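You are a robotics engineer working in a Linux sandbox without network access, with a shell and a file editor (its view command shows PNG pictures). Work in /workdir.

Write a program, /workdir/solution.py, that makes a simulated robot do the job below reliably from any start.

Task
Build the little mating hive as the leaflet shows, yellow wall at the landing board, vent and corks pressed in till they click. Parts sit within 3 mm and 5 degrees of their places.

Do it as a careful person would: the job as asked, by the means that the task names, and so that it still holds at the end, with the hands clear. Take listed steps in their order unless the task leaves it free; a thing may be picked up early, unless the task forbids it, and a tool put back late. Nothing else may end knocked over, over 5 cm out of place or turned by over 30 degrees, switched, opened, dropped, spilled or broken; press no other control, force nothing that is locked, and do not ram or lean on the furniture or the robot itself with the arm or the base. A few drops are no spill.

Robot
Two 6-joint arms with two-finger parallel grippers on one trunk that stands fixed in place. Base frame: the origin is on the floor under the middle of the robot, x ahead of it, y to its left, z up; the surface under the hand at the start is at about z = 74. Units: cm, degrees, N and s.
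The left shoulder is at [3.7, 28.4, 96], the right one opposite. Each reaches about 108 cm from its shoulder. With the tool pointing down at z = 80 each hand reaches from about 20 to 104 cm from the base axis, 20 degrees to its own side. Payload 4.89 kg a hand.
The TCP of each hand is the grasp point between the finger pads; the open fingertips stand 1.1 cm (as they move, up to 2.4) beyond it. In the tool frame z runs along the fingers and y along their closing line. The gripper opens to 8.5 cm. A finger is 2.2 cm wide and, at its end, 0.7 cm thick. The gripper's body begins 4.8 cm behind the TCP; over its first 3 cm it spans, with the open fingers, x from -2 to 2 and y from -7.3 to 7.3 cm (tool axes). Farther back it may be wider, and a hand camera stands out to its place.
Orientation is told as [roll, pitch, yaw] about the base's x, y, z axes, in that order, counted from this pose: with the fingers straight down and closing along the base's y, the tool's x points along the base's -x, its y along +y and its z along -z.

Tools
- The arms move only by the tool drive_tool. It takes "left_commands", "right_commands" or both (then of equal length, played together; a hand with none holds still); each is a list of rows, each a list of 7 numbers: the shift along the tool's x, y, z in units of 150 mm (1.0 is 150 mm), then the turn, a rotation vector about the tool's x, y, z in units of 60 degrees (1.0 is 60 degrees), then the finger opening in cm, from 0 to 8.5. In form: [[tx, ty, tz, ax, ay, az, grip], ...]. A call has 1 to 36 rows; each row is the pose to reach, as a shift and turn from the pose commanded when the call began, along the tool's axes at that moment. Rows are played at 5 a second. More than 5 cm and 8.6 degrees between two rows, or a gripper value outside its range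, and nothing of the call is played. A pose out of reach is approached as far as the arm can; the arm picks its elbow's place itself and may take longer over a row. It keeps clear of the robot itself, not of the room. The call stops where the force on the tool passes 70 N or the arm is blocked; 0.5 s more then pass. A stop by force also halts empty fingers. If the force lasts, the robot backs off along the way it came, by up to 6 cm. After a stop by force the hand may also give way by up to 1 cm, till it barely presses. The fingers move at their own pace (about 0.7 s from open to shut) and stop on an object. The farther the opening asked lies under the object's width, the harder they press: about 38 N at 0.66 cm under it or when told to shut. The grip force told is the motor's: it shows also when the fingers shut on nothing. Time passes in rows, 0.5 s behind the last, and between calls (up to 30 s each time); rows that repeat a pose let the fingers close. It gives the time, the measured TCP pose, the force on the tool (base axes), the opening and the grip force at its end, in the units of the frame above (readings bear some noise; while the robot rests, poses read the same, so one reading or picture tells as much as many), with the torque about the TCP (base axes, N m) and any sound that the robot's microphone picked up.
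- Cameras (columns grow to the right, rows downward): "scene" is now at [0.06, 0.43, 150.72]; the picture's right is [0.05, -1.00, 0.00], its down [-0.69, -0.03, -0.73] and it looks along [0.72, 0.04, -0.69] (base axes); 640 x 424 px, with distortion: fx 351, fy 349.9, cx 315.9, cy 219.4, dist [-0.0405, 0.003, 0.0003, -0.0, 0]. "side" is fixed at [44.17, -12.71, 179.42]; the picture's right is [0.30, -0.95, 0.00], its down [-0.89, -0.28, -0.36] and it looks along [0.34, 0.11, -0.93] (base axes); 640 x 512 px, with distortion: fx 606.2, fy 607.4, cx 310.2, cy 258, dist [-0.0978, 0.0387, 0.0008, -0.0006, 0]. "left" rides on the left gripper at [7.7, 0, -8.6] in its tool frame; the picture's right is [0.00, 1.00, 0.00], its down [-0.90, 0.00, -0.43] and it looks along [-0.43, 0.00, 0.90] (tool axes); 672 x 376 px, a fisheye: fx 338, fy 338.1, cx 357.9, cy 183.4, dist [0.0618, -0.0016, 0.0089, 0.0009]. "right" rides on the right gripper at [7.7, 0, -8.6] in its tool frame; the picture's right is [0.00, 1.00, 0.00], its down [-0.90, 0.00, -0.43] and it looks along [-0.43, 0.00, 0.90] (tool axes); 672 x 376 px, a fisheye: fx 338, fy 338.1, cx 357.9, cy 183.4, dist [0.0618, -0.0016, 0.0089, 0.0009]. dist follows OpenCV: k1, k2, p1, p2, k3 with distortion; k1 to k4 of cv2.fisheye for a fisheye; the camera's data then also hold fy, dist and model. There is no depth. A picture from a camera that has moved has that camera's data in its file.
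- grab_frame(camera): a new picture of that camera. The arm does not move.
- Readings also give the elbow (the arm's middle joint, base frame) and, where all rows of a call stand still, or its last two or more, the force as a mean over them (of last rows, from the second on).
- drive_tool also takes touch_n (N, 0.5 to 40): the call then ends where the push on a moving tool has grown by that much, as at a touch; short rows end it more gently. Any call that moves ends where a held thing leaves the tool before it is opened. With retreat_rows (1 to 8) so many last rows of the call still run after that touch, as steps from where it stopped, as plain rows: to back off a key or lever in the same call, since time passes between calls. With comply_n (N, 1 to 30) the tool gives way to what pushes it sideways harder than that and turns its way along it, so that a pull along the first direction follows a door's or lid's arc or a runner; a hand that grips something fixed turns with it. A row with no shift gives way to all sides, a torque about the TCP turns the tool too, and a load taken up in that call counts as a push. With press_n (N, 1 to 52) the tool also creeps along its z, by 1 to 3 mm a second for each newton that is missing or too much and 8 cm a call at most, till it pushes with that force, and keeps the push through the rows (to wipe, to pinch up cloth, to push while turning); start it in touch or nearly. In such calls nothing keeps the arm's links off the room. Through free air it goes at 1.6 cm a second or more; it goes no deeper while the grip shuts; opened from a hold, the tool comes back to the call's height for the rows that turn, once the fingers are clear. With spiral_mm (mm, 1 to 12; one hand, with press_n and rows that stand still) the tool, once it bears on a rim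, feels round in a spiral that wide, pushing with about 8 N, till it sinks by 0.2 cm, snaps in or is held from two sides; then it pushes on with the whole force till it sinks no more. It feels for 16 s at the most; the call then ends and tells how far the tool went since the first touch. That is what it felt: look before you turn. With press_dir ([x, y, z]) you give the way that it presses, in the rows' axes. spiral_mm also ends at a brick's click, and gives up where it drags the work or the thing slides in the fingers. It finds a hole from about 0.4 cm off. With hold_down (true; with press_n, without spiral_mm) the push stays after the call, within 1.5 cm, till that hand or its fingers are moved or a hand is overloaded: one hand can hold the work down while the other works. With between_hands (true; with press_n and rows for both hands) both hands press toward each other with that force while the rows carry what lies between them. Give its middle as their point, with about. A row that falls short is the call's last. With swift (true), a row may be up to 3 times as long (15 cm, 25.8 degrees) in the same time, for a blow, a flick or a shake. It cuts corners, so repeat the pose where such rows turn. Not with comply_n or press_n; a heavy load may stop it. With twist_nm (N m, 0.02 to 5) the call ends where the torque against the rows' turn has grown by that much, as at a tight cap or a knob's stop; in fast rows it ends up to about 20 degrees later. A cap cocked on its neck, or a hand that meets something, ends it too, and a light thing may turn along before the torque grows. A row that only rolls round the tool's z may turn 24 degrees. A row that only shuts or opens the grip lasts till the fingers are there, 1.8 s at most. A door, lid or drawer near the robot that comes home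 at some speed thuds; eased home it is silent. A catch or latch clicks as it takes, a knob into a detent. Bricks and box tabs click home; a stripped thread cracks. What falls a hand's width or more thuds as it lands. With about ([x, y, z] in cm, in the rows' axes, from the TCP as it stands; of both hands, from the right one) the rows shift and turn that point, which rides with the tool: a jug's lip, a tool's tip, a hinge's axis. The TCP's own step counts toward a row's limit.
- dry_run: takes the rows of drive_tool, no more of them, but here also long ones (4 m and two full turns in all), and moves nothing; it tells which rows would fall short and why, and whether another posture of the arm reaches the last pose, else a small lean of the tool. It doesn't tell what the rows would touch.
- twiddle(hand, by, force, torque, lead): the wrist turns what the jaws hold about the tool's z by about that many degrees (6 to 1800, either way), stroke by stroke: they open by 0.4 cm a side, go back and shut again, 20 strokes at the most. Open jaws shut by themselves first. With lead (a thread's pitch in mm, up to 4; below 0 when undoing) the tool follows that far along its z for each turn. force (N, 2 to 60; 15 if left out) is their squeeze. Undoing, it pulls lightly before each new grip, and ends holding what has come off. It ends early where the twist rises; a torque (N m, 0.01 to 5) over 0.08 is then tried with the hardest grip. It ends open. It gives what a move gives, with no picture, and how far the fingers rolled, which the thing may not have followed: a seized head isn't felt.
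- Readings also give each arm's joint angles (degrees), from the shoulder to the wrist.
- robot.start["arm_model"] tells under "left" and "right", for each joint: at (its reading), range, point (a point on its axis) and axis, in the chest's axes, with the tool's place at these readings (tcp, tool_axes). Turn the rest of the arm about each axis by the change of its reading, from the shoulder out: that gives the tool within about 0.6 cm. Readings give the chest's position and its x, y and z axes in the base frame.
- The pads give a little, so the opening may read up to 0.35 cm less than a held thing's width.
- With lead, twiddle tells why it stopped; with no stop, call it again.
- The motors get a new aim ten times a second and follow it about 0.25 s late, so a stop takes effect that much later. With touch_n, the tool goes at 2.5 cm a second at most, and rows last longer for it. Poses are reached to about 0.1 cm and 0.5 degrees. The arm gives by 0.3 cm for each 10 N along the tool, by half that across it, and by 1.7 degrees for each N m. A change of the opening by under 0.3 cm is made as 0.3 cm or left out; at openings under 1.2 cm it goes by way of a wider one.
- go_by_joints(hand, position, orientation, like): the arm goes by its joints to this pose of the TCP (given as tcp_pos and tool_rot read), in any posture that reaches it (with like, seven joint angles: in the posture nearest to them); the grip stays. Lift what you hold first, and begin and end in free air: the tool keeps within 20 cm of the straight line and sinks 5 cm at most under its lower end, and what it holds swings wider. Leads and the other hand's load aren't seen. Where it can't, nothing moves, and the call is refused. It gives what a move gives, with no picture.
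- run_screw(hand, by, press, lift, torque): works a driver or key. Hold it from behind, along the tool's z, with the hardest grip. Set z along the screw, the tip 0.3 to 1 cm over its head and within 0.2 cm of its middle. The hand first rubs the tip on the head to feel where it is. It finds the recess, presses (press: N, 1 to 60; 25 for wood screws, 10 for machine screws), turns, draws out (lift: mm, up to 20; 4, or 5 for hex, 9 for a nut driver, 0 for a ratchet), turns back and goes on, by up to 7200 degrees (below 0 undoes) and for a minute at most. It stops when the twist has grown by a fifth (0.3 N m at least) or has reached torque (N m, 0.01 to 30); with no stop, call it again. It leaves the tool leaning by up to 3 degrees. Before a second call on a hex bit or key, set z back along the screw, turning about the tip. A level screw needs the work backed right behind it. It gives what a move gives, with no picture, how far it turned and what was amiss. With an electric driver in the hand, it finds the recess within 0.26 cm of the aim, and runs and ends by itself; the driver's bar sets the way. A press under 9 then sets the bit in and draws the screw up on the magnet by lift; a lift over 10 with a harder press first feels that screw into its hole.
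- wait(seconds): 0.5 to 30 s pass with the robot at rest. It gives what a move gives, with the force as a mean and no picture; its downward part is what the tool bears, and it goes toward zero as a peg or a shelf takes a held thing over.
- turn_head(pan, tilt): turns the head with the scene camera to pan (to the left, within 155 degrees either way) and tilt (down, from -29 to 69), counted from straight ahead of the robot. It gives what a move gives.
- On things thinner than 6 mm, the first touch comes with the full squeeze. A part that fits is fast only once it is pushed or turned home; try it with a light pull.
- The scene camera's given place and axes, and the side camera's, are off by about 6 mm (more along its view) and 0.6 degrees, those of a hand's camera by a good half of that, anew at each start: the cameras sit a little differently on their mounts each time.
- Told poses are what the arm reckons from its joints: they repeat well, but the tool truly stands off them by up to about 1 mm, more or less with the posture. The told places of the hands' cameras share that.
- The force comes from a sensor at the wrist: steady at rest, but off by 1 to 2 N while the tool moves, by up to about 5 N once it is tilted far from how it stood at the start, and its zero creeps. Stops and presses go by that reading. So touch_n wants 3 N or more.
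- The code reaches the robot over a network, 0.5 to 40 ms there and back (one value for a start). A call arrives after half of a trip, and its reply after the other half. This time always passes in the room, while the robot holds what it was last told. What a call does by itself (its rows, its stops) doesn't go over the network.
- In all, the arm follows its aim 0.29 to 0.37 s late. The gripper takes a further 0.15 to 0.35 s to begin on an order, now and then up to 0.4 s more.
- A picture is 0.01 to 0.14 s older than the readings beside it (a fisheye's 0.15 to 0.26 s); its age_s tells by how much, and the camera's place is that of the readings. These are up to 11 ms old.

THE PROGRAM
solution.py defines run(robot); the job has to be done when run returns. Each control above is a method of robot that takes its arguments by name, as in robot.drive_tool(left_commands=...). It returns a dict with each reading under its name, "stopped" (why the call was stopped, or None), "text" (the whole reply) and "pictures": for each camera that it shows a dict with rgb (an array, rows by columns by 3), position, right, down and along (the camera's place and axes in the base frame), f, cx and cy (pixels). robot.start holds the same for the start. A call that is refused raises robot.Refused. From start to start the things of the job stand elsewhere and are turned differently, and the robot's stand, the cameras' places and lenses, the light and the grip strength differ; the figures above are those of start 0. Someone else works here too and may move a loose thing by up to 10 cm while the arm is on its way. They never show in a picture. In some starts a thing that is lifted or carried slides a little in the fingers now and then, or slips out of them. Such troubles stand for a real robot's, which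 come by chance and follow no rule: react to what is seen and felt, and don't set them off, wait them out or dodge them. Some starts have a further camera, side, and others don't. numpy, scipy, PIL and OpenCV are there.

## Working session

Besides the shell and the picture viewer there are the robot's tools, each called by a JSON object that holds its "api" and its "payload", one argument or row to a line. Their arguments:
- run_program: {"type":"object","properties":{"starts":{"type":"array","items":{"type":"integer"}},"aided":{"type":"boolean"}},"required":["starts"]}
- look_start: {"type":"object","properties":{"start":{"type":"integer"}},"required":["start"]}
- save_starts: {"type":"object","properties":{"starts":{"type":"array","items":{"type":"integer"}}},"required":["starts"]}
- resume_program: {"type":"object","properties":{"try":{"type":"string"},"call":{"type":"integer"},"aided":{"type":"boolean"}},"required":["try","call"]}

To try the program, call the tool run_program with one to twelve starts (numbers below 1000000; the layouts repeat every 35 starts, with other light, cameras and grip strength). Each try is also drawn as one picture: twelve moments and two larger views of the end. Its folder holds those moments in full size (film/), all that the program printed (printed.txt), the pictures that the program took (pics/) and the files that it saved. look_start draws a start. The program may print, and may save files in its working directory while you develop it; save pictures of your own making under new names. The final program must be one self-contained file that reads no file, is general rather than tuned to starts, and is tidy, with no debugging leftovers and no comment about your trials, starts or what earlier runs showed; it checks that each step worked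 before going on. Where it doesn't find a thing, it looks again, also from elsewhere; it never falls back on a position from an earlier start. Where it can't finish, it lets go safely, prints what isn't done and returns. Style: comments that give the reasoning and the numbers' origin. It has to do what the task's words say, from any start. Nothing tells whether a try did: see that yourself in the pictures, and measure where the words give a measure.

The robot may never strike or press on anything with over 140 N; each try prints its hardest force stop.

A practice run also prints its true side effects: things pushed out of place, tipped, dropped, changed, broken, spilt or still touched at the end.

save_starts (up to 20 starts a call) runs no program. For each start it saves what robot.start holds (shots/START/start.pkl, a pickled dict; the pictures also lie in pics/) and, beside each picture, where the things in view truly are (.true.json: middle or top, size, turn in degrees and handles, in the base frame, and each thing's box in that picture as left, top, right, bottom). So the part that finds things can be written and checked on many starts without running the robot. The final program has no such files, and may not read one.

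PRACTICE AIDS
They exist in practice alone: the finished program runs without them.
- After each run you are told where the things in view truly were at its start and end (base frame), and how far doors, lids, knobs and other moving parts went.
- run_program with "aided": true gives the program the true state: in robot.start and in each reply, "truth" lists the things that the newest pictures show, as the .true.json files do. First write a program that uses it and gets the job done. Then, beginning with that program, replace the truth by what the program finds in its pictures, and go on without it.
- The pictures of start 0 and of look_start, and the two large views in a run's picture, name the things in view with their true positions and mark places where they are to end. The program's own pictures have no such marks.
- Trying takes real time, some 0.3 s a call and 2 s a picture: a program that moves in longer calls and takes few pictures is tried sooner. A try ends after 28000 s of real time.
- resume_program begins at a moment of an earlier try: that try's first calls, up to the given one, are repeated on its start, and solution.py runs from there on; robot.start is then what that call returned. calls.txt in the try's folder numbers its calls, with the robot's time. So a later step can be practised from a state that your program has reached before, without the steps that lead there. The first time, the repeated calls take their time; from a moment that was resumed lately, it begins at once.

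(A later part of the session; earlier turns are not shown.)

```bash
cd /workdir && cat src/80_job.py
```

```text
# ---------------------------------------------------------------- the job

# Where the hand cameras look from (x, y, tool yaw, tilt): first over the whole table from 42 cm up,
# then from the sides, which shows the gaps between the tall parts and how the cameras are turned.
OUTLOOKS = {'left': [(56, 22, 0, 0), (70, 22, 0, 12), (70, 52, 0, 12), (56, 52, 0, 0)],
            'right': [(56, -8, 0, 0), (70, -8, 0, 12), (70, -38, 0, 12), (56, -38, 0, 0)]}
SIDE_LOOKS = {'left': [(80, 45, -70, 5), (78, 22, -50, 10), (78, 30, 50, 10)],
              'right': [(80, -42, 70, 5), (78, -20, 50, 10), (78, -30, -50, 10)]}
TILES = np.array(list(itertools.product((70, 95), range(-50, 71, 30))))     # the search goes over the table piece by piece
GUIDES = {'gate': ['yellow wall'], 'excluder': ['yellow wall', 'white wall'], 'frame': ['yellow wall', 'white wall']}
SAG = 3.0                                   # how far a part may slide down the pads before it is out of them
SMALL = 'vent', 'cork', 'gate', 'feeder'    # these could bounce or roll off the table, so they are carried low and slowly
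SNAP_FITS = 'vent', 'cork'
DRAG_FORCE = 8                              # several times any flat part's weight, so that the pads' friction wins
SNAP_FORCE = 50                             # push fits take up to 45 N
# The steps by which an end that bears is slid across its slot: as wide as the slots' play, to 3 mm either way.
PROBES = 0.1 * np.diff([0, 1, -1, -2, 0, 2, 3, 1, -1, -3, -1, 1, 0])


class Builder:
    def __init__(self, robot):
        self.robot = robot
        self.arms = {side: Arm(robot, side) for side in SIDES}
        self.bench = Bench()
        self.hive, self.built = None, 0
        self.astray = []                    # parts that are not where they were thought to be
        self.passed = set()                 # parts that cannot be found or stood up for now

    # ------------------------------------------------------------ moving about

    def held(self, arm):
        return next((part for part in self.bench.parts if part.arm is arm), None)

    def other(self, arm):
        return self.arms['left' if arm.side == 'right' else 'right']

    def obstacles(self, arm):
        """All that an arm has to keep clear of, with the other hand and its load."""
        other = self.other(arm)
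        return joined([self.bench.obstacles(), arm_solids(other.side, other.aim, other.gap),
                       *(moved(other.aim, part.solids()) for part in self.bench.parts if part.arm is other)])

    def way(self, arm, goal, gap):
        load = self.held(arm)
        return route(arm.side, arm.aim, goal, gap, load.solids() if load else joined([]), self.obstacles(arm), SAG if load else 0)

    def travel(self, arm, goal, opening=None):
        gap = max(arm.gap, opening or 0)
        for _ in range(4):                  # the fingers open only where they have room
            if gap > arm.gap + 0.3 and clearance(arm_solids(arm.side, arm.aim, gap), self.bench.obstacles()) < 0.5:
                arm.rise(2.5)
        for _ in range(4):
            if (rows := self.way(arm, goal, gap)) is not None:
                return arm.sweep(rows or [goal], opening)
            # A tilted hand may first have to get out from under something.
            back = arm.aim @ frame(z=-3)
            if arm.holding or spare_reach(arm.side, back) < 0 or clearance(arm_solids(arm.side, back, arm.gap), self.obstacles(arm)) < 0.3:
                break
            arm.sweep([back])
        raise Trouble('no free way for the %s arm' % arm.side)

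    def bring_over(self, arm, goal):
        """Carries the held part to over a pose: where the reach allows, so high that a part which slid is still clear."""
        part = self.held(arm)
        if part.name in SMALL and (rows := skim(arm.side, arm.aim, goal, arm.gap, part.solids(), self.obstacles(arm))):
            arm.sweep(rows)
        self.travel(arm, next((pose for height in (SAG - 0.5, SAG / 2)
                               if spare_reach(arm.side, pose := raised(goal, height)) > 0.5), goal))

    def park(self, arm):
        if norm(between(arm.aim, PARKED[arm.side])) > 1:
            self.travel(arm, PARKED[arm.side])

    def use(self, side):
        """Gives the table to one arm."""
        self.park(self.other(self.arms[side]))
        return self.arms[side]

    # ------------------------------------------------------------ looking

    def look(self, arm):
        return View(arm, self.robot.grab_frame(camera=arm.side)['pictures'][arm.side], self.arms.values())

    def watch(self, arm):
        """Brings the other hand's camera beside the held part, as the holding hand sees a wall only edge on.

        Gives the arms that can now take a picture of the part, the holding one first.
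        """
        part, other, sign = self.held(arm), self.other(arm), 1 if arm.side == 'left' else -1
        pose, middle = arm.aim @ part.pose, carry(arm.aim, part.middle())
        outward = unit(middle[:2] - SHOULDER[:2] * [1, sign])
        swept = joined([arm_solids(arm.side, raised(arm.aim, height), arm.gap) for height in (5, 0, -7, -14)])
        spots = []
        for yaw, distance in itertools.product(range(-120, 121, 15), (30, 36, 42)):
            eye = carry(frame(*middle, yaw), distance * np.array([-0.88, 0, 0.47]))
            spot = tool(*eye, yaw, 30) @ frame(*-EYE)
            # The spot has to lie well to one side of the holding arm, and out of that hand's way up and down.
            if (sign * (eye - middle)[:2] @ [outward[1], -outward[0]] > 18 and spare_reach(other.side, spot) > 1
                    and clearance(arm_solids(other.side, spot, 8.5), swept, 5) > 4):
                face_on = min(0.65, abs(pose[:3, 1] @ unit(eye - middle)))
                spots.append((distance / 100 + abs(yaw - 40 * sign) / 300 - face_on, spot))
        for _, spot in sorted(spots, key=lambda option: option[0])[:5]:
            if self.way(other, spot, 8.5) is not None:
                self.travel(other, spot, 8.5)
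                return [arm, other]
        return [arm]

    def look_from(self, outlooks):
        views = []
        for side, spots in outlooks.items():
            for x, y, yaw, tilt in spots:
                arm, pose = self.use(side), tool(x, y, TABLE + 42, yaw, tilt) @ frame(*-EYE)
                if spare_reach(side, pose) > 0 and self.way(arm, pose, 8.5) is not None:
                    self.travel(arm, pose, 8.5)
                    views.append(self.look(arm))
        return views

    def look_round(self, point):
        """Views of one place from several sides, by the arm that stands nearer to it."""
        side = 'left' if point[1] > 0 else 'right'
        # With a tilt of 5 degrees the camera looks at what lies 24 cm ahead of it.
        spots = [(*carry(frame(*point, yaw=yaw), [-ahead, 0, 0])[:2], yaw, 5)
                 for yaw, ahead in ((0, 30), (-45, 20), (45, 20), (0, 10))]
        return self.look_from({side: spots})

    def look_close(self, point):
        """Views of one place from near by and from up to four sides, as far apart as the reach allows."""
        views, yaws = [], []
        for side in sorted(SIDES, key=lambda side: norm(point - SHOULDER * [1, 1 if side == 'left' else -1, 1])):
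            for yaw, distance in itertools.product((0, 90, -90, 170, 45, -45, 135, -135), (24, 32)):
                # The camera looks down at 55 degrees, with the point 10 degrees off its axis, clear of the fingers.
                spot = tool(*carry(frame(*point, yaw), distance * np.array([-0.57, 0, 0.82])), yaw, 20) @ frame(*-EYE)
                if (len(views) < 4 and all(abs(wrap(yaw - other)) > 40 for other in yaws) and spare_reach(side, spot) > 0.5
                        and clearance(arm_solids(side, spot, 8.5), self.bench.obstacles()) > 2 and spot[2, 3] > point[2] + 9
                        and self.way(self.use(side), spot, 8.5) is not None):
                    self.travel(self.arms[side], spot, 8.5)
                    views.append(self.look(self.arms[side]))
                    yaws.append(yaw)
            if len(views) > 2:
                break
        return views

    def survey(self):
        self.bench = Bench()
        views, fingers = self.look_from(OUTLOOKS), []
        for arm in self.arms.values():
            own = [view for view in views if view.arm is arm]
            if not own:
                raise Trouble('the %s arm cannot look over the table' % arm.side)
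            arm.cast = find_cast(own)
            fingers.append(find_mount(arm, own))
        self.bench.take_stock(views, fingers)
        views += self.look_from(SIDE_LOOKS)
        self.bench.adjust(views, fingers)
        if self.bench.missing():
            self.bench.take_stock(views, fingers)
        if self.bench.missing():
            raise Trouble('not found: ' + ', '.join(self.bench.missing()))
        self.hive = self.bench.named('floor')[0]
        TRACE('surveyed', self)

    def sight(self, views, part, spread=None):
        """Corrects a standing part's pose by pictures.  False if it doesn't show there; then the pose stays.

        A wide search finds some edges anywhere, so it has to find more of them than a fit on the spot.
        """
        before = part.pose
        self.bench.follow(views, part, spread)
        TRACE('sight', self, views, part, before)
        seen = part.support > (0.3 if norm(part.middle() - carry(before, part.shape.middle)) < 0.3 else 0.42)
        part.pose = part.pose if seen else before
        return seen

    def confirm(self, views, part):
        if not self.sight(views, part):
            self.astray.append(part)
            raise Trouble('the %s is not where it should be' % part.name)

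    def look_at_hive(self, arms, covered):
        """Measures the hive with the first arm's camera, unless the roof covers it, and makes the second picture agree."""
        views = [self.look(arm) for arm in arms]
        if views[covered:]:
            self.confirm([views[covered]], self.hive)
            fit(views[1:], {self.hive: EXACT}, self.bench.scenery, views[1:])
            TRACE('agree', self, [view.mount for view in views[1:]], self.hive.support)
        return views

    def guesses(self, part, views, middle, reach, *more):
        """Where a lost part may be within reach of a point, or at its old place or its seat."""
        places = [part.home] + [self.hive.pose @ seat for name, seat in STEPS[self.built:][:1] if name == part.name]
        area = np.maximum(middle - reach, AREA[0]), np.minimum(middle + reach, AREA[1])
        return self.bench.guesses(part, views, area, [*places, *more])

    def inspect(self, part, guess, views):
        """A guess as it shows from near by.  Only a large part that stands upright is sure from afar."""
        if guess.support > SURE and not guess.fallen() and not part.shape.round:
            return guess
        self.bench.parts.append(guess)
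        try:
            close = self.look_close(guess.middle())
        finally:
            self.bench.parts.remove(guess)
        TRACE('close', self, close, part, guess, views)
        self.bench.align(close, guess)
        return self.guesses(part, close if len(close) > 2 else close + views, guess.middle()[:2], part.shape.radius + 3, guess.pose)[0]

    def search(self, part):
        """Looks for a part that was moved or has fallen: round its last place, then all over the table.  True if found."""
        point, views, found, known = part.middle()[:2], [], [], part in self.bench.parts
        if known:
            self.bench.parts.remove(part)
        near = [other for other in self.bench.parts if norm(other.middle()[:2] - point) < 20]
        # A part that no hand has moved is rather hidden by a fallen one than gone.
        for wide in (False,) if known and any(other.fallen() for other in near) else (False, True):
            views += self.look_from(OUTLOOKS) if wide else self.look_round(point)
            TRACE('views', self, views, part, _TRUTH[0])
            for other in self.bench.parts if wide else near:
                self.sight(views, other)
            guesses = [guess for middle in (TILES if wide else [point]) for guess in self.guesses(part, views, middle, 22)]
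            fresh = distinct(found + ranked(guesses), 3.0)
            for guess in [guess for guess in fresh if guess not in found and guess.support > 0.3][:4 if wide else 2]:
                TRACE('guess', self, guess)
                if all(other.support < SURE for other in found):
                    found.append(self.inspect(part, guess, views))
                    TRACE('guess', self, found[-1])
            best = max((guess for guess in found if guess.support > 0.4), key=Part.merit, default=None)
            if best and best.support > SURE:
                break
        if best or known:
            self.bench.parts.append(part)
        if best:
            part.pose, part.support = best.pose, best.support
            self.astray.remove(part)
            self.check_on([other for other in self.bench.parts if other is not part
                           and (other in near or norm(other.middle() - part.middle()) < 15)], views)
        return bool(best)

    def check_on(self, parts, views):
        """Notes those parts as astray that should show well in some views and don't."""
        for part in parts:
            if not self.sight(views, part) and part.hits > 60 * part.support and part not in self.astray:
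                self.astray.append(part)

    def recheck(self):
        """After a trouble of unknown cause: looks whether everything still stands where it stood."""
        views = self.look_from(OUTLOOKS)
        self.check_on(self.bench.parts, views)
        if not self.astray:
            self.bench.map_table(self.bench.chart(views))

    # ------------------------------------------------------------ taking a part

    def plan(self, part, target, hover, but=()):
        return best_plan(part, target, hover, self.bench.obstacles([part, *but]))

    def take(self, part, plan):
        """Takes a part as planned and lifts it clear."""
        arm, grip = self.use(plan.side), plan.grip
        TRACE('plan', self, part, plan)
        self.travel(arm, grip.backed(part.pose @ grip.pose, 5), grip.opening)
        for _ in range(2):
            self.confirm([self.look(arm)], part)
            pose = part.pose @ grip.pose
            arm.line_up(grip.backed(pose, 5))
            if arm.move(pose, step=0.5, touch_n=4) or norm(between(arm.pose, pose)[:3]) < 0.25:
                if arm.grasp(grip.width):
                    part.home = part.home if part.fallen() else part.pose
                    part.arm, part.grip, part.pose = arm, grip, inverse(grip.pose)
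                    arm.rise(3 if isinstance(grip, Pinch) else lift_for(part))
                    return arm
                arm.release(grip.opening)
            arm.sweep(line(arm.side, arm.aim, grip.backed(pose, 5), 2.0))
        self.astray.append(part)
< truncated lines 276-367 >
..., self, arm.pose[2, 3] - goal[2, 3], arm.force, arm.heard)
        return True

    def press_on(self, part):
        """Presses on top of a part with the shut fingers.  True if it clicks."""
        _, side, grip = min(takings(part, self.bench.obstacles([part])), key=lambda option: option[0], default=(0, None, None))
        if not side:
            raise Trouble('cannot reach the %s to press it' % part.name)
        # A tilted hand presses with the lower edge of its fingertips.
        arm, pose = self.use(side), part.pose @ grip.pose
        pose[:3, 3] = carry(part.pose, [0, 0, part.shape.high[2]])
        pose = pose @ frame(x=np.sign(pose[2, 0].round(1)) * 1.0, z=-fingertip(0))
        self.travel(arm, raised(pose, 3), 0)
        arm.heard.clear()
        self.lower(arm, pose)
        arm.play([arm.aim] * 15, press_n=SNAP_FORCE + 2, press_dir=(pose[:3, :3].T @ [0, 0, -1]).tolist())
        arm.rise(5)
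        return 'snap' in arm.heard

    def let_go(self, arm, place):
        part = self.held(arm)
        arm.release(part.grip.release)
        part.arm, part.pose = None, slid(place, arm.pose @ part.pose)
        arm.sweep(line(arm.side, arm.aim, part.grip.backed(arm.aim, 5), 2.0))

    def put(self, arm, place):
        """Sets the held part on the table, or into its rack."""
        part = self.held(arm)
        entry = RACKS[part.name][-1][1][2] if part.name in RACKS and np.allclose(place[2], rest_pose(part.name)[2], atol=0.05) else 0
        hover = max(3, entry + 1.6)
        for _ in range(3):
            self.bring_over(self.use(arm.side), raised(place, hover) @ inverse(part.pose))
            self.check_hold([self.look(each) for each in self.watch(arm)], part)
            goal = place @ inverse(part.pose)
            arm.line_up(raised(goal, hover))
            if self.feel_in(arm, place, [entry]) if entry else self.lower(arm, goal) < 0.8:
                break
            arm.rise(goal[2, 3] + hover - arm.aim[2, 3])
        else:
            raise Trouble('cannot set the %s down' % part.name)
        self.let_go(arm, place)
        if part.fallen():
            self.astray.append(part)
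        else:
            self.confirm([self.look(arm)], part)

    def set_down(self, arm):
        """Sets the held part on a free place of the table, as upright as the hold allows."""
        part = self.held(arm)
        part.grip = copy.copy(part.grip)
        part.grip.pose = inverse(part.pose)
        self.use(arm.side)
        for place in itertools.islice(stands(self.bench, part, spare_places(self.bench, part), arm.side, part.grip), 0, 60, 4):
            if self.way(arm, raised(place, 3) @ part.grip.pose, arm.gap):
                TRACE('stand', self, place[:3, 3], place[:3, 2])
                return self.put(arm, place)
        raise Trouble('no room to set the %s down' % part.name)

    def pinch(self, part, plan):
        """Takes a part that no usual grip fits, and sets it down in the open."""
        part.pose = part.pose @ plan.turn
        self.set_down(self.take(part, plan))

    def shift(self, part, places):
        """Moves a part to the first of some free places on the table to which it can be brought."""
        for place in places:
            plan = self.plan(part, place, 3.0)
            if plan:
                return self.put(self.take(part, plan), place @ plan.turn)
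        raise Trouble('no room to move the %s to' % part.name)

    def clear_way(self, part, target, hover):
        """Sets aside the small things that keep the hand from bringing a part to a target."""
        loose = [other for other in self.bench.named(*MOVABLE) if other is not part]
        plan = None if self.plan(part, target, hover) else self.plan(part, target, hover, loose)
        if plan:
            needed = joined([solids(target, part.shape.boxes)] + [arm_solids(plan.side, pose @ plan.grip.pose, plan.grip.opening)
                                                                  for pose in (part.pose, target @ plan.turn)])
            for other in loose:
                if clearance(other.solids(), needed) < 1.5:
                    self.shift(other, spare_places(self.bench, other, needed[needed[:, 2] < TABLE + 20])[:60:4])

    # ------------------------------------------------------------ building

    def site_floor(self):
        """Step 1: sets the floor down where every part can be brought to it."""
        for site, in_way in building_sites(self.bench, STEPS[self.built:]):
            TRACE('site', self, site, in_way)
            stays = np.allclose(site, self.hive.pose)
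            if stays or self.plan(self.hive, site, 3.0, self.bench.named(*MOVABLE)):
                plate = solids(site, self.hive.shape.boxes)
                for part in in_way:
                    self.shift(part, spare_places(self.bench, part, plate)[:60:4])
                if not stays:
                    self.clear_way(self.hive, site, 3.0)
                    self.shift(self.hive, [site])
                return
        raise Trouble('no place for the hive within reach')

    def seat_pose(self, views, name, seat):
        """Where the seat is now.  Notches and rails go with their walls, which have 1 mm of play lengthwise."""
        slides = []
        for guide in GUIDES.get(name, []):
            nominal = self.hive.pose @ dict(STEPS)[guide]
            wall = Part(guide, nominal)
            fit(views, {wall: doubt(0.1, 0.03, 0.02, 0.1, 0.05, 0.1)}, self.bench.scenery, reaches=(3, 2, 1.5))
            slides.append(between(nominal, wall.pose)[:2])
        if not slides:
            return self.hive.pose @ seat
        skew = np.degrees((slides[0][0] - slides[-1][0]) / 11.4)
        return self.hive.pose @ shifted(seat, [*np.mean(slides, 0), 0]) @ frame(yaw=skew)

    def off_seat(self, part, seat):
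        """How far a part is from a seat, as a share of the allowed 5 degrees and 3 mm (with 0.5 mm for the measure's error)."""
        errors = [between(self.hive.pose @ seat @ turn, part.pose) for turn in turns(part.name)]
        return min(max(norm(error[:3]) / 0.35, norm(error[3:5 if part.shape.round else 6]) / 5) for error in errors)

    def check_seat(self, views, part, seat):
        """Measures a part that was let go at its seat, where it may also have caught too high.  True if it sits well."""
        # The posts hide a wall's ends, but they also hold them in place.
        along, part.pose = 0.02 if part.name.endswith('wall') else 0.4, self.hive.pose @ seat
        seen = self.sight(views, part, doubt(along, 0.15, 0.03, 0.3, 0.3, 1))
        seen |= self.bench.reconsider(views, part, raised(self.hive.pose @ seat, 0.6), doubt(along, 0.15, 0.6, 0.3, 2, 1), 1.15)
        return seen and self.off_seat(part, seat) <= 1

    def bring(self, part, seat):
        """Takes a part for its seat.  If no arm reaches both, the part or else the hive is moved first."""
        target, hover = target_for(part.name, seat, self.hive), hover_for(part.name, seat)

        def onward(place):
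            return any(plans(Part(part.name, place), target, hover, self.bench.obstacles([part])))

        self.clear_way(part, target, hover)
        plan = self.plan(part, target, hover)
        if not plan:
            if not takings(part, self.bench.obstacles([part])) and (way_out := righting(self.bench, part)):
                self.pinch(part, way_out)
            elif part.pose[2, 3] < TABLE + 0.2 and part.name not in BROAD:
                self.shift(part, filter(onward, spare_places(self.bench, part)[:200:4]))
            else:
                self.site_floor()
            target = target_for(part.name, seat, self.hive)
            self.clear_way(part, target, hover)
            plan = self.plan(part, target, hover)
        if not plan:
            raise Trouble('no grip reaches both the %s and its place' % part.name)
        return self.take(part, plan), plan, raised(target @ plan.turn, hover)

    def insert(self, part, seat):
        arm, plan, over = self.bring(part, seat)
        hover = hover_for(part.name, seat)
        for _ in range(3):
            self.bring_over(arm, over @ inverse(part.pose))
            lookers = self.watch(arm)
            views = self.look_at_hive(lookers, part.name == 'roof')
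            self.check_hold(views, part)
            place = self.seat_pose(views, part.name, seat) @ plan.turn
            # Pads that stand over the gate's face would hold it off the wall, so it leans out and its foot finds the wall.
            lean = inverse(plan.turn) @ frame(y=0.05, roll=3) @ plan.turn if part.name == 'gate' else np.eye(4)
            goal = place @ lean @ inverse(part.pose)
            arm.line_up(raised(goal, hover))
            if (self.press_in(arm, goal) if part.name in SNAP_FITS else
                    self.feel_in(arm, place, [entry - seat[2, 3] for entry in ENTRIES[part.name]], plan.drop, lean)):
                break
            arm.rise(goal[2, 3] + hover - arm.aim[2, 3])
        else:
            raise Trouble('the %s does not go in' % part.name)
        part.clicked = 'snap' in arm.heard
        self.let_go(arm, place)
        views = self.look_at_hive(lookers, part.name == 'roof')
        if part.name in SNAP_FITS and part.clicked:
            part.pose = self.hive.pose @ seat
        elif not self.check_seat(views, part, seat @ plan.turn):
            self.astray.append(part)
            raise Trouble('the %s does not show in its place' % part.name)

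    def build_in(self):
        """Does the leaflet's next step."""
        name, seat = STEPS[self.built]
        part = self.bench.nearest(name, self.hive.pose @ seat, self.astray)
        if not part:
            raise Trouble('the %s is lost, or lies where no hand gets hold of it' % name)
        if self.off_seat(part, seat) > 1:
            self.insert(part, seat)
        TRACE('off seat', self, self.off_seat(part, seat))
        if name in SNAP_FITS and not part.clicked and not self.press_on(part):
            raise Trouble('the %s does not click' % name)
        self.bench.parts.remove(part)
        self.hive.shape = self.hive.shape.plus(part.shape, seat)
        self.built += 1

    # ------------------------------------------------------------ after a trouble

    def empty_hands(self):
        """Puts down what a hand still holds: where it came from if it lies in the fingers as it did there, else on the table."""
        for arm in self.arms.values():
            part = self.held(arm)
            if part and arm.holding:
                home = part.home @ inverse(part.pose)
                if (not isinstance(part.grip, Pinch) and spare_reach(arm.side, raised(home, 5)) > 0
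                        and hand_room(arm.side, home, part.grip.release, self.bench.obstacles(), 6) > 0.06):
                    part.grip = Grip(inverse(part.pose), part.grip.width, part.grip.opening, part.grip.release, 0)
                    try:
                        self.put(arm, part.home)
                    except Trouble as trouble:
                        print(trouble)
            if part and part.arm and arm.holding:
                self.set_down(arm)
            elif part and part.arm:
                part.arm, part.pose = None, arm.pose @ part.pose
                self.bench.parts.remove(part)
                self.astray.append(part)

    def drag(self, part, side, opening, poses):
        """Slides a flat part along under the fingertips."""
        arm = self.use(side)
        TRACE('drag', self, side, poses[0][:3, 3], poses[-1][:3, 3])
        self.travel(arm, raised(poses[0], 4), opening)
        self.lower(arm, poses[0])
        part.pose = shifted(part.pose, poses[-1][:3, 3] - poses[0][:3, 3])
        self.astray.append(part)
        for first in range(0, len(poses), 25):
            rows = [raised(pose, arm.aim[2, 3] - pose[2, 3]) for pose in poses[first:first + 25]]
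            arm.play([arm.aim] * 4 + rows + rows[-1:] * 2, press_n=DRAG_FORCE)
        arm.rise(5)

    def right(self, part):
        """One move toward getting a fallen part back on its foot, out of a tight place first.  False if there is none."""
        plan = righting(self.bench, part)
        in_open = clearance(part.solids(), self.bench.standing([part])) > 0.5
        way = not plan and in_open and dragging(self.bench, part)
        plan = plan or not way and righting(self.bench, part, anyhow=True)
        if plan:
            self.pinch(part, plan)
        elif way := way or dragging(self.bench, part):
            self.drag(part, *way)
        return bool(plan or way)

    def recover(self):
        """Frees the hands, finds out how things stand and stands up what has fallen.

        A part that is hidden or hemmed in is passed over, and tried again whenever another one has been moved.
        """
        self.empty_hands()
        if self.passed.issuperset(self.astray):
            self.recheck()
        self.passed = set()
        for _ in range(14):
            astray = [part for part in self.astray if part not in self.passed]
            fallen = [part for part in self.bench.parts if part.fallen() and part not in self.passed]
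            if not astray and not fallen:
                break
            part = astray[0] if astray else max(fallen, key=lambda part: part.middle()[2])
            if not (self.search(part) if astray else self.right(part)):
                self.passed.add(part)
            elif not astray:
                self.passed.clear()
        if astray or fallen or self.hive in self.passed:
            raise Trouble('things are still out of order')

    def persist(self, step):
        """Does a step, and after a trouble tries again."""
        for attempt in range(10):
            try:
                if attempt and self.hive:
                    self.recover()
                return step()
            except FAULTS as trouble:
                print(trouble)
                TRACE('TROUBLE', self, trouble)
        raise Trouble('gave up')

    def clear_off(self, arm):
        """Leaves a hand empty and out of the way.  What it still holds is lowered till it touches, and let go there."""
        if (part := self.held(arm)) and arm.holding:
            self.lower(arm, part.shape.on_table(arm.aim @ part.pose) @ inverse(part.pose))
            self.let_go(arm, arm.pose @ part.pose)
        self.park(arm)

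    def build(self):
        if not self.hive:
            self.persist(self.survey)
            self.persist(self.site_floor)
        while self.built < len(STEPS):
            TRACE('step', self, self.built, STEPS[self.built][0])
            self.persist(self.build_in)


def run(robot):
    builder = Builder(robot)
    for task in (builder.build, builder.empty_hands, *(functools.partial(builder.clear_off, arm) for arm in builder.arms.values())):
        try:
            task()
        except FAULTS as trouble:
            print(trouble)
    if builder.built < len(STEPS):
        print('Not built in:', ', '.join(name for name, _ in STEPS[builder.built:]))
```

```bash
cd /workdir && sed -n 272,372p src/80_job.py
```

```text
                    return arm
                arm.release(grip.opening)
            arm.sweep(line(arm.side, arm.aim, grip.backed(pose, 5), 2.0))
        self.astray.append(part)
        raise Trouble('could not take the ' + part.name)

    def check_hold(self, views, part):
        """Measures how the part lies between the pads.  It slides and turns mostly in their plane."""
        pads_plane, before = inverse(part.pose), part.pose
        fit(views, {part: doubt(0.15, 0.03, 0.1, 0.15, 0.6, 0.15, about=pads_plane)}, self.bench.scenery)
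        TRACE('sight', self, views, part, before)
        # The edges of the small round parts hardly move with a tilt, so a false one comes cheap.
        gain = 1.4 if part.shape.round else 1.12
        self.bench.reconsider(views, part, before, doubt(0.6, 0.03, 1.0, 0.15, 6, 0.15, about=pads_plane), gain)
        if part.support < 0.55:
            self.bench.reconsider(views, part, before @ frame(z=-1.5), doubt(1.2, 0.1, 1.8, 3, 22, 2, about=pads_plane), gain, 30000)
        if norm(between(inverse(part.grip.pose), part.pose)[3:]) > 7:
            raise Trouble('the %s has turned in the fingers' % part.name)

    # ------------------------------------------------------------ setting a part down

    def lower(self, arm, goal):
        """Goes straight down to the goal, slowly at the end.  Gives the height over it at which the hand was stopped."""
        rows, height = [], arm.aim[2, 3] - goal[2, 3]
        while height > -0.6:
            height -= 0.12 if height < 1.2 else 0.4
            rows.append(raised(goal, height))
        arm.play(rows, touch_n=3)
        arm.aim = raised(goal, arm.aim[2, 3] - goal[2, 3])
        return arm.pose[2, 3] - goal[2, 3]

    def feel_in(self, arm, seat, entries, drop=0, lean=np.eye(4)):
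        """Lowers the held part into its seat, or to the drop's height over it.  True if it got there.

        The slots have no lead-in and half a millimetre of play, and a long part turns between the pads
        under 3 N at its end.  So at the entries it goes down in small steps and reads the force at rest.
        Where it bears, the torque tells on which end; that end is slid to and fro across its slot
        and drawn off the slot's far side, until the push is gone.  The feeder would rather tip in the pads
        than slide, so it hops as a whole, in steps that suit its wider play.
        """
        part = self.held(arm)
        half, inward, hops = part.shape.high[0], -1 if part.name == 'roof' else 1, part.name == 'feeder'
        levels, end = [*entries, 0], drop or -0.6
        height = (arm.aim @ part.pose)[2, 3] - seat[2, 3]
        along, across, tries, wary = 0.0, np.zeros(2), np.zeros(2, int), 0

        def pose(over):
            return seat @ frame(along, across.mean(), over, np.degrees((across[1] - across[0]) / (2 * half))) @ lean @ inverse(part.pose)

        def load():
            arm.move(pose(height), rest=5)
            return np.r_[arm.force @ seat[:3, :3], 100 * arm.torque @ seat[:3, :3]]

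        free = load()
        while height > end:
            clear_to = max([entry + 0.4 for entry in levels if entry - 0.5 < height] + [end])
            if height - clear_to > 0.2 and wary <= 0:
                # Once both ends are well in their slots, only friction can hold the part back.
                depth = min([entry - height for entry in levels if entry > height], default=-1)
                clear_to = max(clear_to, height - 2.2) if 0 < depth < 2.5 else clear_to
                if arm.move(pose(clear_to), step=0.4, touch_n=3 if depth < 2.5 else 10):
                    height = clear_to
                else:
                    height, wary = (arm.pose @ part.pose)[2, 3] - seat[2, 3], 4
                    TRACE('touched', self, height)
                continue
            height, wary = height - 0.15, wary - 1
            while (felt := load() - free)[2] > max(1.6, 14 / half):
                spot = (((arm.pose @ part.pose)[2, 3] - arm.pose[2, 3]) * felt[0] - felt[4]) / felt[2] / half
                TRACE('bears', self, height, felt, spot, along, across)
                if height < max(0.5, drop + 0.15):
                    return True
                ends = np.array([spot < 0.3, spot > -0.3])
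                if height > levels[0] - 2.5:
                    along = np.clip(along + inward * 0.05 * (int(ends[0]) - int(ends[1])), -0.45, 0.45)
                ends |= hops
                if tries[ends].max() == len(PROBES):
                    return False
                across[ends] += PROBES[tries[ends].max()] * (2 if hops else 1)
                tries[ends], wary = tries[ends].max() + 1, 4
                if hops:
                    arm.move(pose(height + 0.5))
        return drop > 0

    def press_in(self, arm, goal):
        """Lowers a round part into its hole and presses it home.  True if it got into the hole."""
        arm.heard.clear()
        down = (goal[:3, :3].T @ [0, 0, -1]).tolist()
        # The plug is 0.6 cm long, and the catch takes 0.2 cm before its end.
        if self.lower(arm, goal) > 0.4:
            arm.play([arm.aim] * 3, press_n=12, press_dir=down, spiral_mm=5)
        TRACE('lowered', self, arm.pose[2, 3] - goal[2, 3])
        if arm.pose[2, 3] - goal[2, 3] > 0.45 and 'snap' not in arm.heard:
            return False
        arm.play([arm.aim] * 12, press_n=SNAP_FORCE, press_dir=down)
        TRACE('pressed', self, arm.pose[2, 3] - goal[2, 3], arm.force, arm.heard)
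        return True

    def press_on(self, part):
        """Presses on top of a part with the shut fingers.  True if it clicks."""
        _, side, grip = min(takings(part, self.bench.obstacles([part])), key=lambda option: option[0], default=(0, None, None))
```

```bash
cd /workdir && cat dev/build.py dev/trace.py && ls dev && ls runs/023_start128 | head -50
```

```text
"""dev: concatenates src/*.py (and optionally dev tails; a .pkl argument is a checkpoint to resume) into solution.py"""
import sys,glob,os
def source(*args):
    ck=[os.path.abspath(a) for a in args if a.endswith('.pkl')]; tails=[a for a in args if a.endswith('.py')]
    s=''.join(open(f).read() for f in sorted(glob.glob('/workdir/src/*.py')))
    if tails: return s+'\n\nRESUME=%r\n'%(ck[0] if ck else None)+''.join('\n\n'+open(t).read() for t in tails)
    return ''.join(l for l in s.splitlines(True) if not l.strip().startswith(('TRACE(','LOG.append(')))
if __name__=='__main__':
    s=source(*sys.argv[1:]); compile(s,'solution.py','exec'); open('/workdir/solution.py','w').write(s); print(len(s.splitlines()),'lines')
import time as _time, pickle as _pickle, traceback as _tb, io as _io
np.set_printoptions(suppress=True,linewidth=200,precision=2)
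LOG=[]; _N=[0]; _T0=_time.time(); _CALLS=[0]; _TRUTH=[None]
def _w(*a):
    with open('log.txt','a') as f: print('%3d'%_CALLS[0],*a,file=f)
def _p(T): return '(%.2f %.2f %.2f y%.1f)'%(*T[:3,3],heading(T))
_CL=('Builder','Arm','Bench','Part','Shape','View','Grip','Plan','Pinch')
class _P(_pickle.Pickler):
    def persistent_id(s,o):
        if isinstance(o,type) and o.__name__ in _CL: return ('class',o.__name__)
        if isinstance(o,_Robot): return ('robot',)
        if isinstance(o,Shape):
            for k,v in SHAPES.items():
                if v is o: return ('shape',k)
        if isinstance(o,np.ndarray) and o.ndim==3 and o.shape[0]>300 and o.shape[2]==3 and o.shape[1]>300:
            return ('png',cv2.imencode('.png',o)[1].tobytes()) if o.dtype==np.uint8 else ('none',)
def _load(f,robot=None):
    class U(_pickle.Unpickler):
        def persistent_load(s,p):
            return {'class':lambda:globals()[p[1]],'robot':lambda:robot,'shape':lambda:SHAPES[p[1]],'none':lambda:None,
                    'png':lambda:cv2.imdecode(np.frombuffer(p[1],np.uint8),1)}[p[0]]()
    return U(open(f,'rb')).load()
def _dump(o,f):
    with open(f,'wb') as h: _P(h).dump(o)
_NAMES={'floor':'hive floor','yellow wall':'yellow front wall','white wall':'white long wall','end wall':'end wall','frame':'comb frame','excluder':'queen excluder','feeder':'feeder tub','gate':'entrance gate','crown board':'crown board','roof':'hive roof','vent':'vent insert','cork':'cork stopper'}
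def _truth(name,T):
    th=_TRUTH[0]
    if not th: return ''
    th=th['things'] if isinstance(th,dict) else th
    sh=SHAPES[name]; c=carry(T,(sh.low+sh.high)/2)
    if name=='floor': c=carry(T,[0,-1.5,6.9])
    ts=[t for t in th if t.get('name')==_NAMES[name]]
    if not ts: return 'no truth'
    t=min(ts,key=lambda t:norm(np.array(t['centre'])-c))
    return 'TRUE-est %s yaw %.1f tilt %s (est %.1f) z %s'%(T[:3,:3].T@(np.array(t['centre'])-c),(t['yaw']-heading(T)+45)%90-45,t.get('tilt'),np.degrees(np.arccos(np.clip(T[2,2],-1,1))),t['foot_top_z'])
def TRACE(kind,B,*a):
    if kind=='sight':
        views,part,before=a; view=views[0]; _N[0]+=1
        _w('  sight#%d'%_CALLS[0],part.name,'held' if part.arm else '','sup %.2f hits %d'%(part.support,part.hits)+' +'*(len(views)>1),between(before,part.pose),_truth(part.name,part.seen_from(view)))
        _dump((B,views,part,before),'v%03d_%s.pkl'%(_CALLS[0],part.name.replace(' ','_')))
    elif kind=='surveyed': _dump(B,'surveyed.pkl'); _w('SURVEY',[x.mount for x in B.arms.values()],['%s %.2f'%(p.name[:4],p.support) for p in B.bench.parts])
    elif kind=='off seat':
        th=_TRUTH[0]; th=th and (th['things'] if isinstance(th,dict) else th); name,seat=STEPS[B.built]; e=''
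        fl=[t for t in th or [] if t['name']=='hive floor']; ts=[t for t in th or [] if t['name']==_NAMES[name]]
        if fl and ts:
            F=frame(*fl[0]['centre'],fl[0]['yaw'])@frame(0,1.5,-6.9); sh=SHAPES[name]; c=carry(seat,(sh.low+sh.high)/2)
            t=min(ts,key=lambda t:norm(carry(inverse(F),t['centre'])-c)); e='TRUE %s yaw %.1f tilt %s'%(carry(inverse(F),t['centre'])-c,(t['yaw']-fl[0]['yaw']+45)%90-45,t.get('tilt'))
        _w('   off seat %.2f'%a[0],name,e)
    elif kind=='guess': g=a[0]; _w('  guess',g.name,g.middle(),'up',g.pose[:3,2],'sup %.2f hits %d'%(g.support,g.hits),_truth(g.name,g.pose))
    elif kind=='close': _dump((B,*a,_TRUTH[0]),'close%03d.pkl'%_CALLS[0])
    elif kind=='views': _dump((B,*a),'views%03d.pkl'%_CALLS[0])
    elif kind=='step': _dump(B,'ck%03d.pkl'%_CALLS[0]); _w('STEP',*a,'t=%.0f'%(_time.time()-_T0))
    elif kind=='plan':
        part,plan=a; g=plan.grip.pose
        _w('PLAN',part.name,_p(part.pose),plan.side,'grip',g[:3,3],'tilt %.0f'%np.degrees(np.arcsin(g[2,0])) if type(plan.grip) is Grip else 'PINCH w%.1f along %s close %s; world along %s'%(plan.grip.width,g[:3,2],g[:3,1],(part.pose@g)[:3,2]),'drop',plan.drop,'cost %.1f'%plan.cost)
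    elif kind=='site': _w('SITE',_p(a[0]),[p.name for p in a[1]])
    elif kind=='TROUBLE' and not isinstance(a[0],Trouble): _w('TROUBLE',_tb.format_exc())
    elif kind=='text': _w('  ',[l for l in a[0].text.split('\n') if not any(k in l for k in('tcp_pos','joint','elbow','chest','head','torque','rot')) and not l.startswith('left_' if a[0].side=='right' else 'right_')])
    else: _w('  ',kind,*[round(float(x),2) if isinstance(x,(float,np.floating)) else x for x in a])
class _Robot:
    def __init__(s,r): s.r=r; s.start=r.start; s.Refused=r.Refused
    def __getattr__(s,k):
        def call(**kw):
            _CALLS[0]+=1; out=getattr(s.r,k)(**kw)
            if out.get('truth'): _TRUTH[0]=out['truth']
            with open('replies.txt','a') as f: print(_CALLS[0],k,{a:(len(b) if 'commands' in a else b) for a,b in kw.items()},out['text'].replace('\n',' | '),file=f)
            snd=[l for l in out['text'].split('\n') if any(w in l.lower() for w in('sound','click','thud','heard'))]
            if snd: _w('   SOUND',[x[:160] for x in snd])
            if out.get('stopped') and 'changed by' not in str(out['stopped']): _w('   STOP',out['stopped'])
            return out
        return call
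_run=run; _Builder=Builder
def run(robot):
    global Builder
    robot=_Robot(robot)
    if RESUME:
        B=_load(RESUME,robot); _CALLS[0]=int(RESUME[-7:-4]) if RESUME[-8]=='k' else int(RESUME[-8:-4])
        _Builder.__new__=lambda cls,*a: B if a and a[0] is robot else object.__new__(cls)
        _Builder.__init__=lambda s,r: None
    try: _run(robot)
    except Exception: _w(_tb.format_exc()); print(_tb.format_exc()[-600:])
    _w('END t=%.0f'%(_time.time()-_T0))
ba.py
bears.py
build.py
cam.py
dimfit.py
drop.py
ed.py
errs.py
evalall.py
evalfind.py
evalright.py
evalsight.py
evalsurvey.py
faces.py
lib.py
mont.py
mot0.py
rect.py
rep.py
routes.py
seats.py
sim.py
simfall.py
slids.py
sum.py
sumd.py
trace.py
x_cal.py
x_collect.py
x_drop.py
x_reach.py
x_skip.py
x_slide.py
calls.txt
ck065.pkl
ck086.pkl
ck115.pkl
ck148.pkl
ck177.pkl
ck213.pkl
ck239.pkl
ck609.pkl
ck648.pkl
ck680.pkl
ck712.pkl
ck744.pkl
ck776.pkl
ck807.pkl
ck827.pkl
ck848.pkl
film
film.png
log.txt
pics
printed.txt
replies.txt
solution.py
surveyed.pkl
v034_feeder.pkl
v043_feeder.pkl
v048_feeder.pkl
v051_floor.pkl
v060_floor.pkl
v065_floor.pkl
v069_vent.pkl
v078_floor.pkl
v078_vent.pkl
v086_floor.pkl
v089_end_wall.pkl
v097_end_wall.pkl
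v097_floor.pkl
v115_end_wall.pkl
v115_floor.pkl
v118_end_wall.pkl
v126_end_wall.pkl
v126_floor.pkl
v148_end_wall.pkl
v148_floor.pkl
v151_white_wall.pkl
v159_floor.pkl
v159_white_wall.pkl
v177_floor.pkl
v177_white_wall.pkl
```

```bash
cd /workdir && cat dev/evalall.py dev/x_slide.py dev/x_skip.py dev/x_drop.py; grep -n "feeder" runs/023_start128/log.txt | head -30
```

```text
"""dev: near searches of saved runs against the truth: evalall.py out.txt globs..."""
from evalfind import *
def one(f):
    run,n=f.split('/')[-2],f[-7:-4]
    try: B,views,part,th=load(run+':'+n)
    except Exception as e: return None
    if len(views)>4 or not th or not views: return None
    th=th['things'] if isinstance(th,dict) else th
    ts=[x for x in th if x['name']==lib._NAMES[part.name]]
    if not ts: return None
    t=time.time(); c=part.middle()[:2]; B.passed=set(); B.hive=B.hive
    for o in B.bench.parts:
        if not hasattr(o,'credit'): o.credit=1
        if norm(o.middle()[:2]-c)<20: B.sight(views,o)
    G=distinct(B.guesses(part,views,c,22),3)
    def err(p): return min((norm(np.array(x['centre'])-(carry(p.pose,[0,-1.5,6.9]) if p.name=='floor' else p.middle())),abs(x['tilt']-tilt(p.pose))) for x in ts)
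    if not G: return 'BAD %s:%s %s none'%(run,n,part.name)
    e=err(G[0]); ok=e[0]<.8 and (e[1]<15 or part.name=='end wall')
    return '%s %s:%s %s t%.0f '%('ok' if ok else 'BAD',run,n,part.name,time.time()-t)+' '.join('[s%.2f h%d e%.1f/%.0f]'%(p.support,p.hits,*err(p)) for p in G[:2])
if __name__=='__main__':
    from multiprocessing import Pool
    with open(sys.argv[1],'w') as o:
        for l in Pool(2).imap(one,[f for g in sys.argv[2:] for f in sorted(glob.glob(g))]):
            if l: print(l,file=o,flush=True)
_rng=np.random.default_rng(int(_time.time()*1000)%100000); _grasp=Arm.grasp
def _g(s,width):
    if width in(1.0,0.6,1.7) and _rng.random()<0.55:
        deep=3.2 if width==1.0 and s.opening==3.0 else 1.1
        up=_rng.uniform(0,0.75)*deep; a=_rng.uniform(-1,1)*(14 if up>1.6 else 4)
        _w('INDUCED up %.2f turn %.1f'%(up,a)); s.move(raised(s.aim,up)@screw([0,0,0,0,a,0]),step=.5,rest=3)
    return _grasp(s,width)
Arm.grasp=_g
# dev only: drop settings; a part whose recovery fails is skipped
DROP_P=0.35; DROP_RANGE=(5,36); DROP_NAMES=list(SHAPES)
def _persist(s,step):
    same=0; last=None
    for attempt in range(8):
        try:
            if attempt and s.hive: s.recover()
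            return step()
        except FAULTS as t:
            TRACE('TROUBLE',s,t); same=same+1 if str(t)==last else 0; last=str(t)
            if same>=(1 if 'is lost' in last else 3): break
    name,seat=STEPS[s.built]; _w('NOTE SKIPPED',name)
    if step!=s.build_in or name in('yellow wall','white wall','crown board'): raise Trouble('gave up')
    s.empty_hands(); bad=[p for p in s.bench.parts if p.fallen() or p in s.astray]
    if not bad and not s.astray: bad=[s.bench.nearest(name,s.hive.pose@seat)]
    for p in filter(None,bad): s.bench.parts.remove(p); s.bench.racks.append(p.solids())
    s.astray.clear(); s.passed.clear(); s.built+=1
Builder.persist=_persist
# dev only: lets the held part go after 6..16 cm of carry. DROP_P: chance per take, DROP_NAMES: parts, DROP_MAX per part
DROP_P=globals().get('DROP_P',0.4); DROP_NAMES=globals().get('DROP_NAMES'); DROP_MAX=globals().get('DROP_MAX',1); DROP_RANGE=globals().get('DROP_RANGE',(6,16))
_rng=np.random.default_rng(int(_time.time()*1000)%100000); _grasp0,_play0,_take0=Arm.grasp,Arm.play,Builder.take; _DUE={}; _CUR=[None]; _DONE={}
def _take(s,part,plan):
    _CUR[0]=part; return _take0(s,part,plan)
def _grasp(s,width):
    ok=_grasp0(s,width); p=_CUR[0]; _DUE.pop(s.side,None)
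    if ok and (not DROP_NAMES or p.name in DROP_NAMES) and _DONE.get(id(p),0)<DROP_MAX:
        _DONE[id(p)]=_DONE.get(id(p),0)+1
        if _rng.random()<DROP_P: _DUE[s.side]=_rng.uniform(*DROP_RANGE)
    return ok
def _play(s,poses,opening=None,**o):
    if s.holding and s.side in _DUE and not o:
        run=np.cumsum(norm(np.diff([p[:3,3] for p in [s.aim,*poses]],axis=0)))
        if run[-1]>_DUE[s.side]:
            k=int(np.argmax(run>_DUE[s.side])); w=s.holding; s.holding=0.0; _w('INDUCED DROP',_CUR[0].name,'due %.1f'%_DUE.pop(s.side))
            use=poses[:k+3]; use+=[use[-1]]*(k+5-len(use))
            rows=[between(s.aim,p) for p in use]
            cmd=[[*map(float,r[:3]/15),*map(float,r[3:]/60),0.0 if i<k else min(8.5,w+.8)] for i,r in enumerate(rows)]
            s.note(s.robot.drive_tool(**{s.side+'_commands':cmd})); s.aim=s.pose if s.stopped else use[-1]
            _play0(s,[s.aim],0)
            if s.gap>w-.35: s.holding=s.gap; _w('  still held'); return _play0(s,line(s.side,s.aim,poses[-1],2.0))
            raise Trouble('the part slipped out of the %s hand'%s.side)
        _DUE[s.side]-=run[-1]
    return _play0(s,poses,opening,**o)
Builder.take,Arm.grasp,Arm.play=_take,_grasp,_play
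2: 32 SITE (66.00 -14.50 74.00 y-90.0) ['feeder']
3: 32 PLAN feeder (62.62 -0.96 74.00 y-89.0) right grip [ 0.    0.   10.63] tilt 0 drop 0 cost 0.1
4: 34   sight#34 feeder  sup 0.64 hits 127 [ 0.13  0.16  0.    0.    0.   -0.2 ] TRUE-est [-0.1  -0.18  0.  ] yaw 0.2 tilt 0 (est 0.0) z [74.0, 83.4]
5: 43   sight#43 feeder held sup 0.57 hits 170 + [-0.1   0.05 -0.04 -0.17  0.06 -0.07] TRUE-est [-0.01 -0.11  0.02] yaw 0.4 tilt 0 (est 0.1) z [79.5, 88.9]
7: 48   sight#48 feeder  sup 0.68 hits 129 [-0.01 -0.02  0.    0.    0.    0.07] TRUE-est [-0.05 -0.13  0.  ] yaw -0.2 tilt 0 (est 0.0) z [74.0, 83.4]
90:239 STEP 6 feeder t=974
91:240 PLAN feeder (70.05 -35.97 74.00 y0.2) right grip [ 0.    0.   10.63] tilt 0 drop 0 cost 0.1
92:242   sight#242 feeder  sup 0.67 hits 133 [ 0.02 -0.04  0.    0.    0.   -0.05] TRUE-est [-0.07 -0.09  0.  ] yaw -0.2 tilt 0 (est 0.0) z [74.0, 83.4]
95:251   sight#251 feeder held sup 0.40 hits 128 + [ 0.02  0.06  0.22  0.05 -0.18 -0.  ] TRUE-est [-0.03 -0.03 -0.17] yaw -0.3 tilt 0 (est 0.2) z [91.9, 101.4]
114:290   sight#290 feeder held sup 0.46 hits 156 + [-0.03  0.01 -0.01  0.02  0.06 -0.01] TRUE-est [-0.04  0.03 -0.13] yaw -0.4 tilt 2 (est 0.1) z [91.6, 101.1]
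133:329   sight#329 feeder held sup 0.47 hits 158 + [ 0.01  0.01 -0.02  0.03  0.07 -0.02] TRUE-est [ 0.02  0.07 -0.17] yaw -0.4 tilt 2 (est 0.1) z [91.6, 101.2]
152:367    TROUBLE the feeder does not go in
153:373   sight#373 feeder held sup 0.57 hits 178 + [ 0.05  0.05 -0.22  0.17 -0.11 -0.11] TRUE-est [-0.06  0.01  0.06] yaw 0.0 tilt 2 (est 0.4) z [79.2, 88.8]
155:378   sight#378 feeder  sup 0.66 hits 118 [-0.03  0.02  0.    0.    0.   -0.24] TRUE-est [-0.   -0.05  0.  ] yaw 0.3 tilt 0 (est 0.0) z [74.0, 83.4]
158:396   sight#396 feeder  sup 0.67 hits 313 + [ 0.02 -0.04  0.    0.    0.    0.21] TRUE-est [-0.02 -0.01  0.  ] yaw 0.1 tilt 0 (est 0.0) z [74.0, 83.4]
167:396 PLAN feeder (70.02 -35.99 74.00 y-0.1) right grip [ 0.    0.   10.63] tilt 0 drop 0 cost 0.1
168:398   sight#398 feeder  sup 0.67 hits 132 [-0.02  0.01 -0.    0.    0.   -0.27] TRUE-est [ 0.   -0.02  0.  ] yaw 0.3 tilt 0 (est 0.0) z [74.0, 83.4]
171:407   sight#407 feeder held sup 0.42 hits 132 + [-0.15  0.01  0.09 -0.15  0.3  -0.01] TRUE-est [ 0.01 -0.06 -0.17] yaw 0.2 tilt 0 (est 0.3) z [91.9, 101.3]
189:446   sight#446 feeder held sup 0.46 hits 150 + [-0.02  0.08  0.05  0.17 -0.39 -0.07] TRUE-est [-0.01  0.06 -0.18] yaw 0.1 tilt 2 (est 0.3) z [91.7, 101.3]
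209:487   sight#487 feeder held sup 0.43 hits 148 + [-0.02  0.02  0.01  0.12 -0.08 -0.04] TRUE-est [ 0.    0.12 -0.17] yaw -0.1 tilt 2 (est 0.1) z [91.6, 101.2]
225:522    TROUBLE the feeder does not go in
226:528   sight#528 feeder held sup 0.51 hits 162 + [ 0.03  0.09 -0.22  0.24  0.07 -0.07] TRUE-est [-0.03  0.04  0.04] yaw -0.5 tilt 2 (est 0.2) z [79.2, 88.8]
229:533   sight#533 feeder  sup 0.67 hits 136 [ 0.01 -0.03  0.    0.    0.   -0.07] TRUE-est [ 0.02 -0.09  0.  ] yaw 0.2 tilt 0 (est 0.0) z [74.0, 83.4]
232:551   sight#551 feeder  sup 0.68 hits 319 + [ 0.03 -0.    0.    0.    0.    0.18] TRUE-est [-0.01 -0.09  0.  ] yaw 0.0 tilt 0 (est 0.0) z [74.0, 83.4]
241:551 PLAN feeder (70.01 -35.91 74.00 y-0.0) right grip [ 0.    0.   10.63] tilt 0 drop 0 cost 0.1
242:553   sight#553 feeder  sup 0.67 hits 130 [-0.01 -0.02  0.    0.    0.   -0.18] TRUE-est [-0.   -0.07  0.  ] yaw 0.2 tilt 0 (est 0.0) z [74.0, 83.4]
243:559   sight#559 feeder  sup 0.10 hits 20 [ 0.12  0.51  0.    0.    0.   -2.5 ] TRUE-est [ 5.82 -3.01  0.  ] yaw -0.3 tilt 0 (est 0.0) z [74.0, 83.4]
244:559    TROUBLE the feeder is not where it should be
245:567   guess feeder [ 75.87 -38.65  78.7 ] up [0. 0. 1.] sup 0.70 hits 580 TRUE-est [-0.06 -0.06  0.  ] yaw -0.1 tilt 0 (est 0.0) z [74.0, 83.4]
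246:567   guess feeder [ 75.87 -38.65  78.7 ] up [0. 0. 1.] sup 0.70 hits 580 TRUE-est [-0.06 -0.06  0.  ] yaw -0.1 tilt 0 (est 0.0) z [74.0, 83.4]
```

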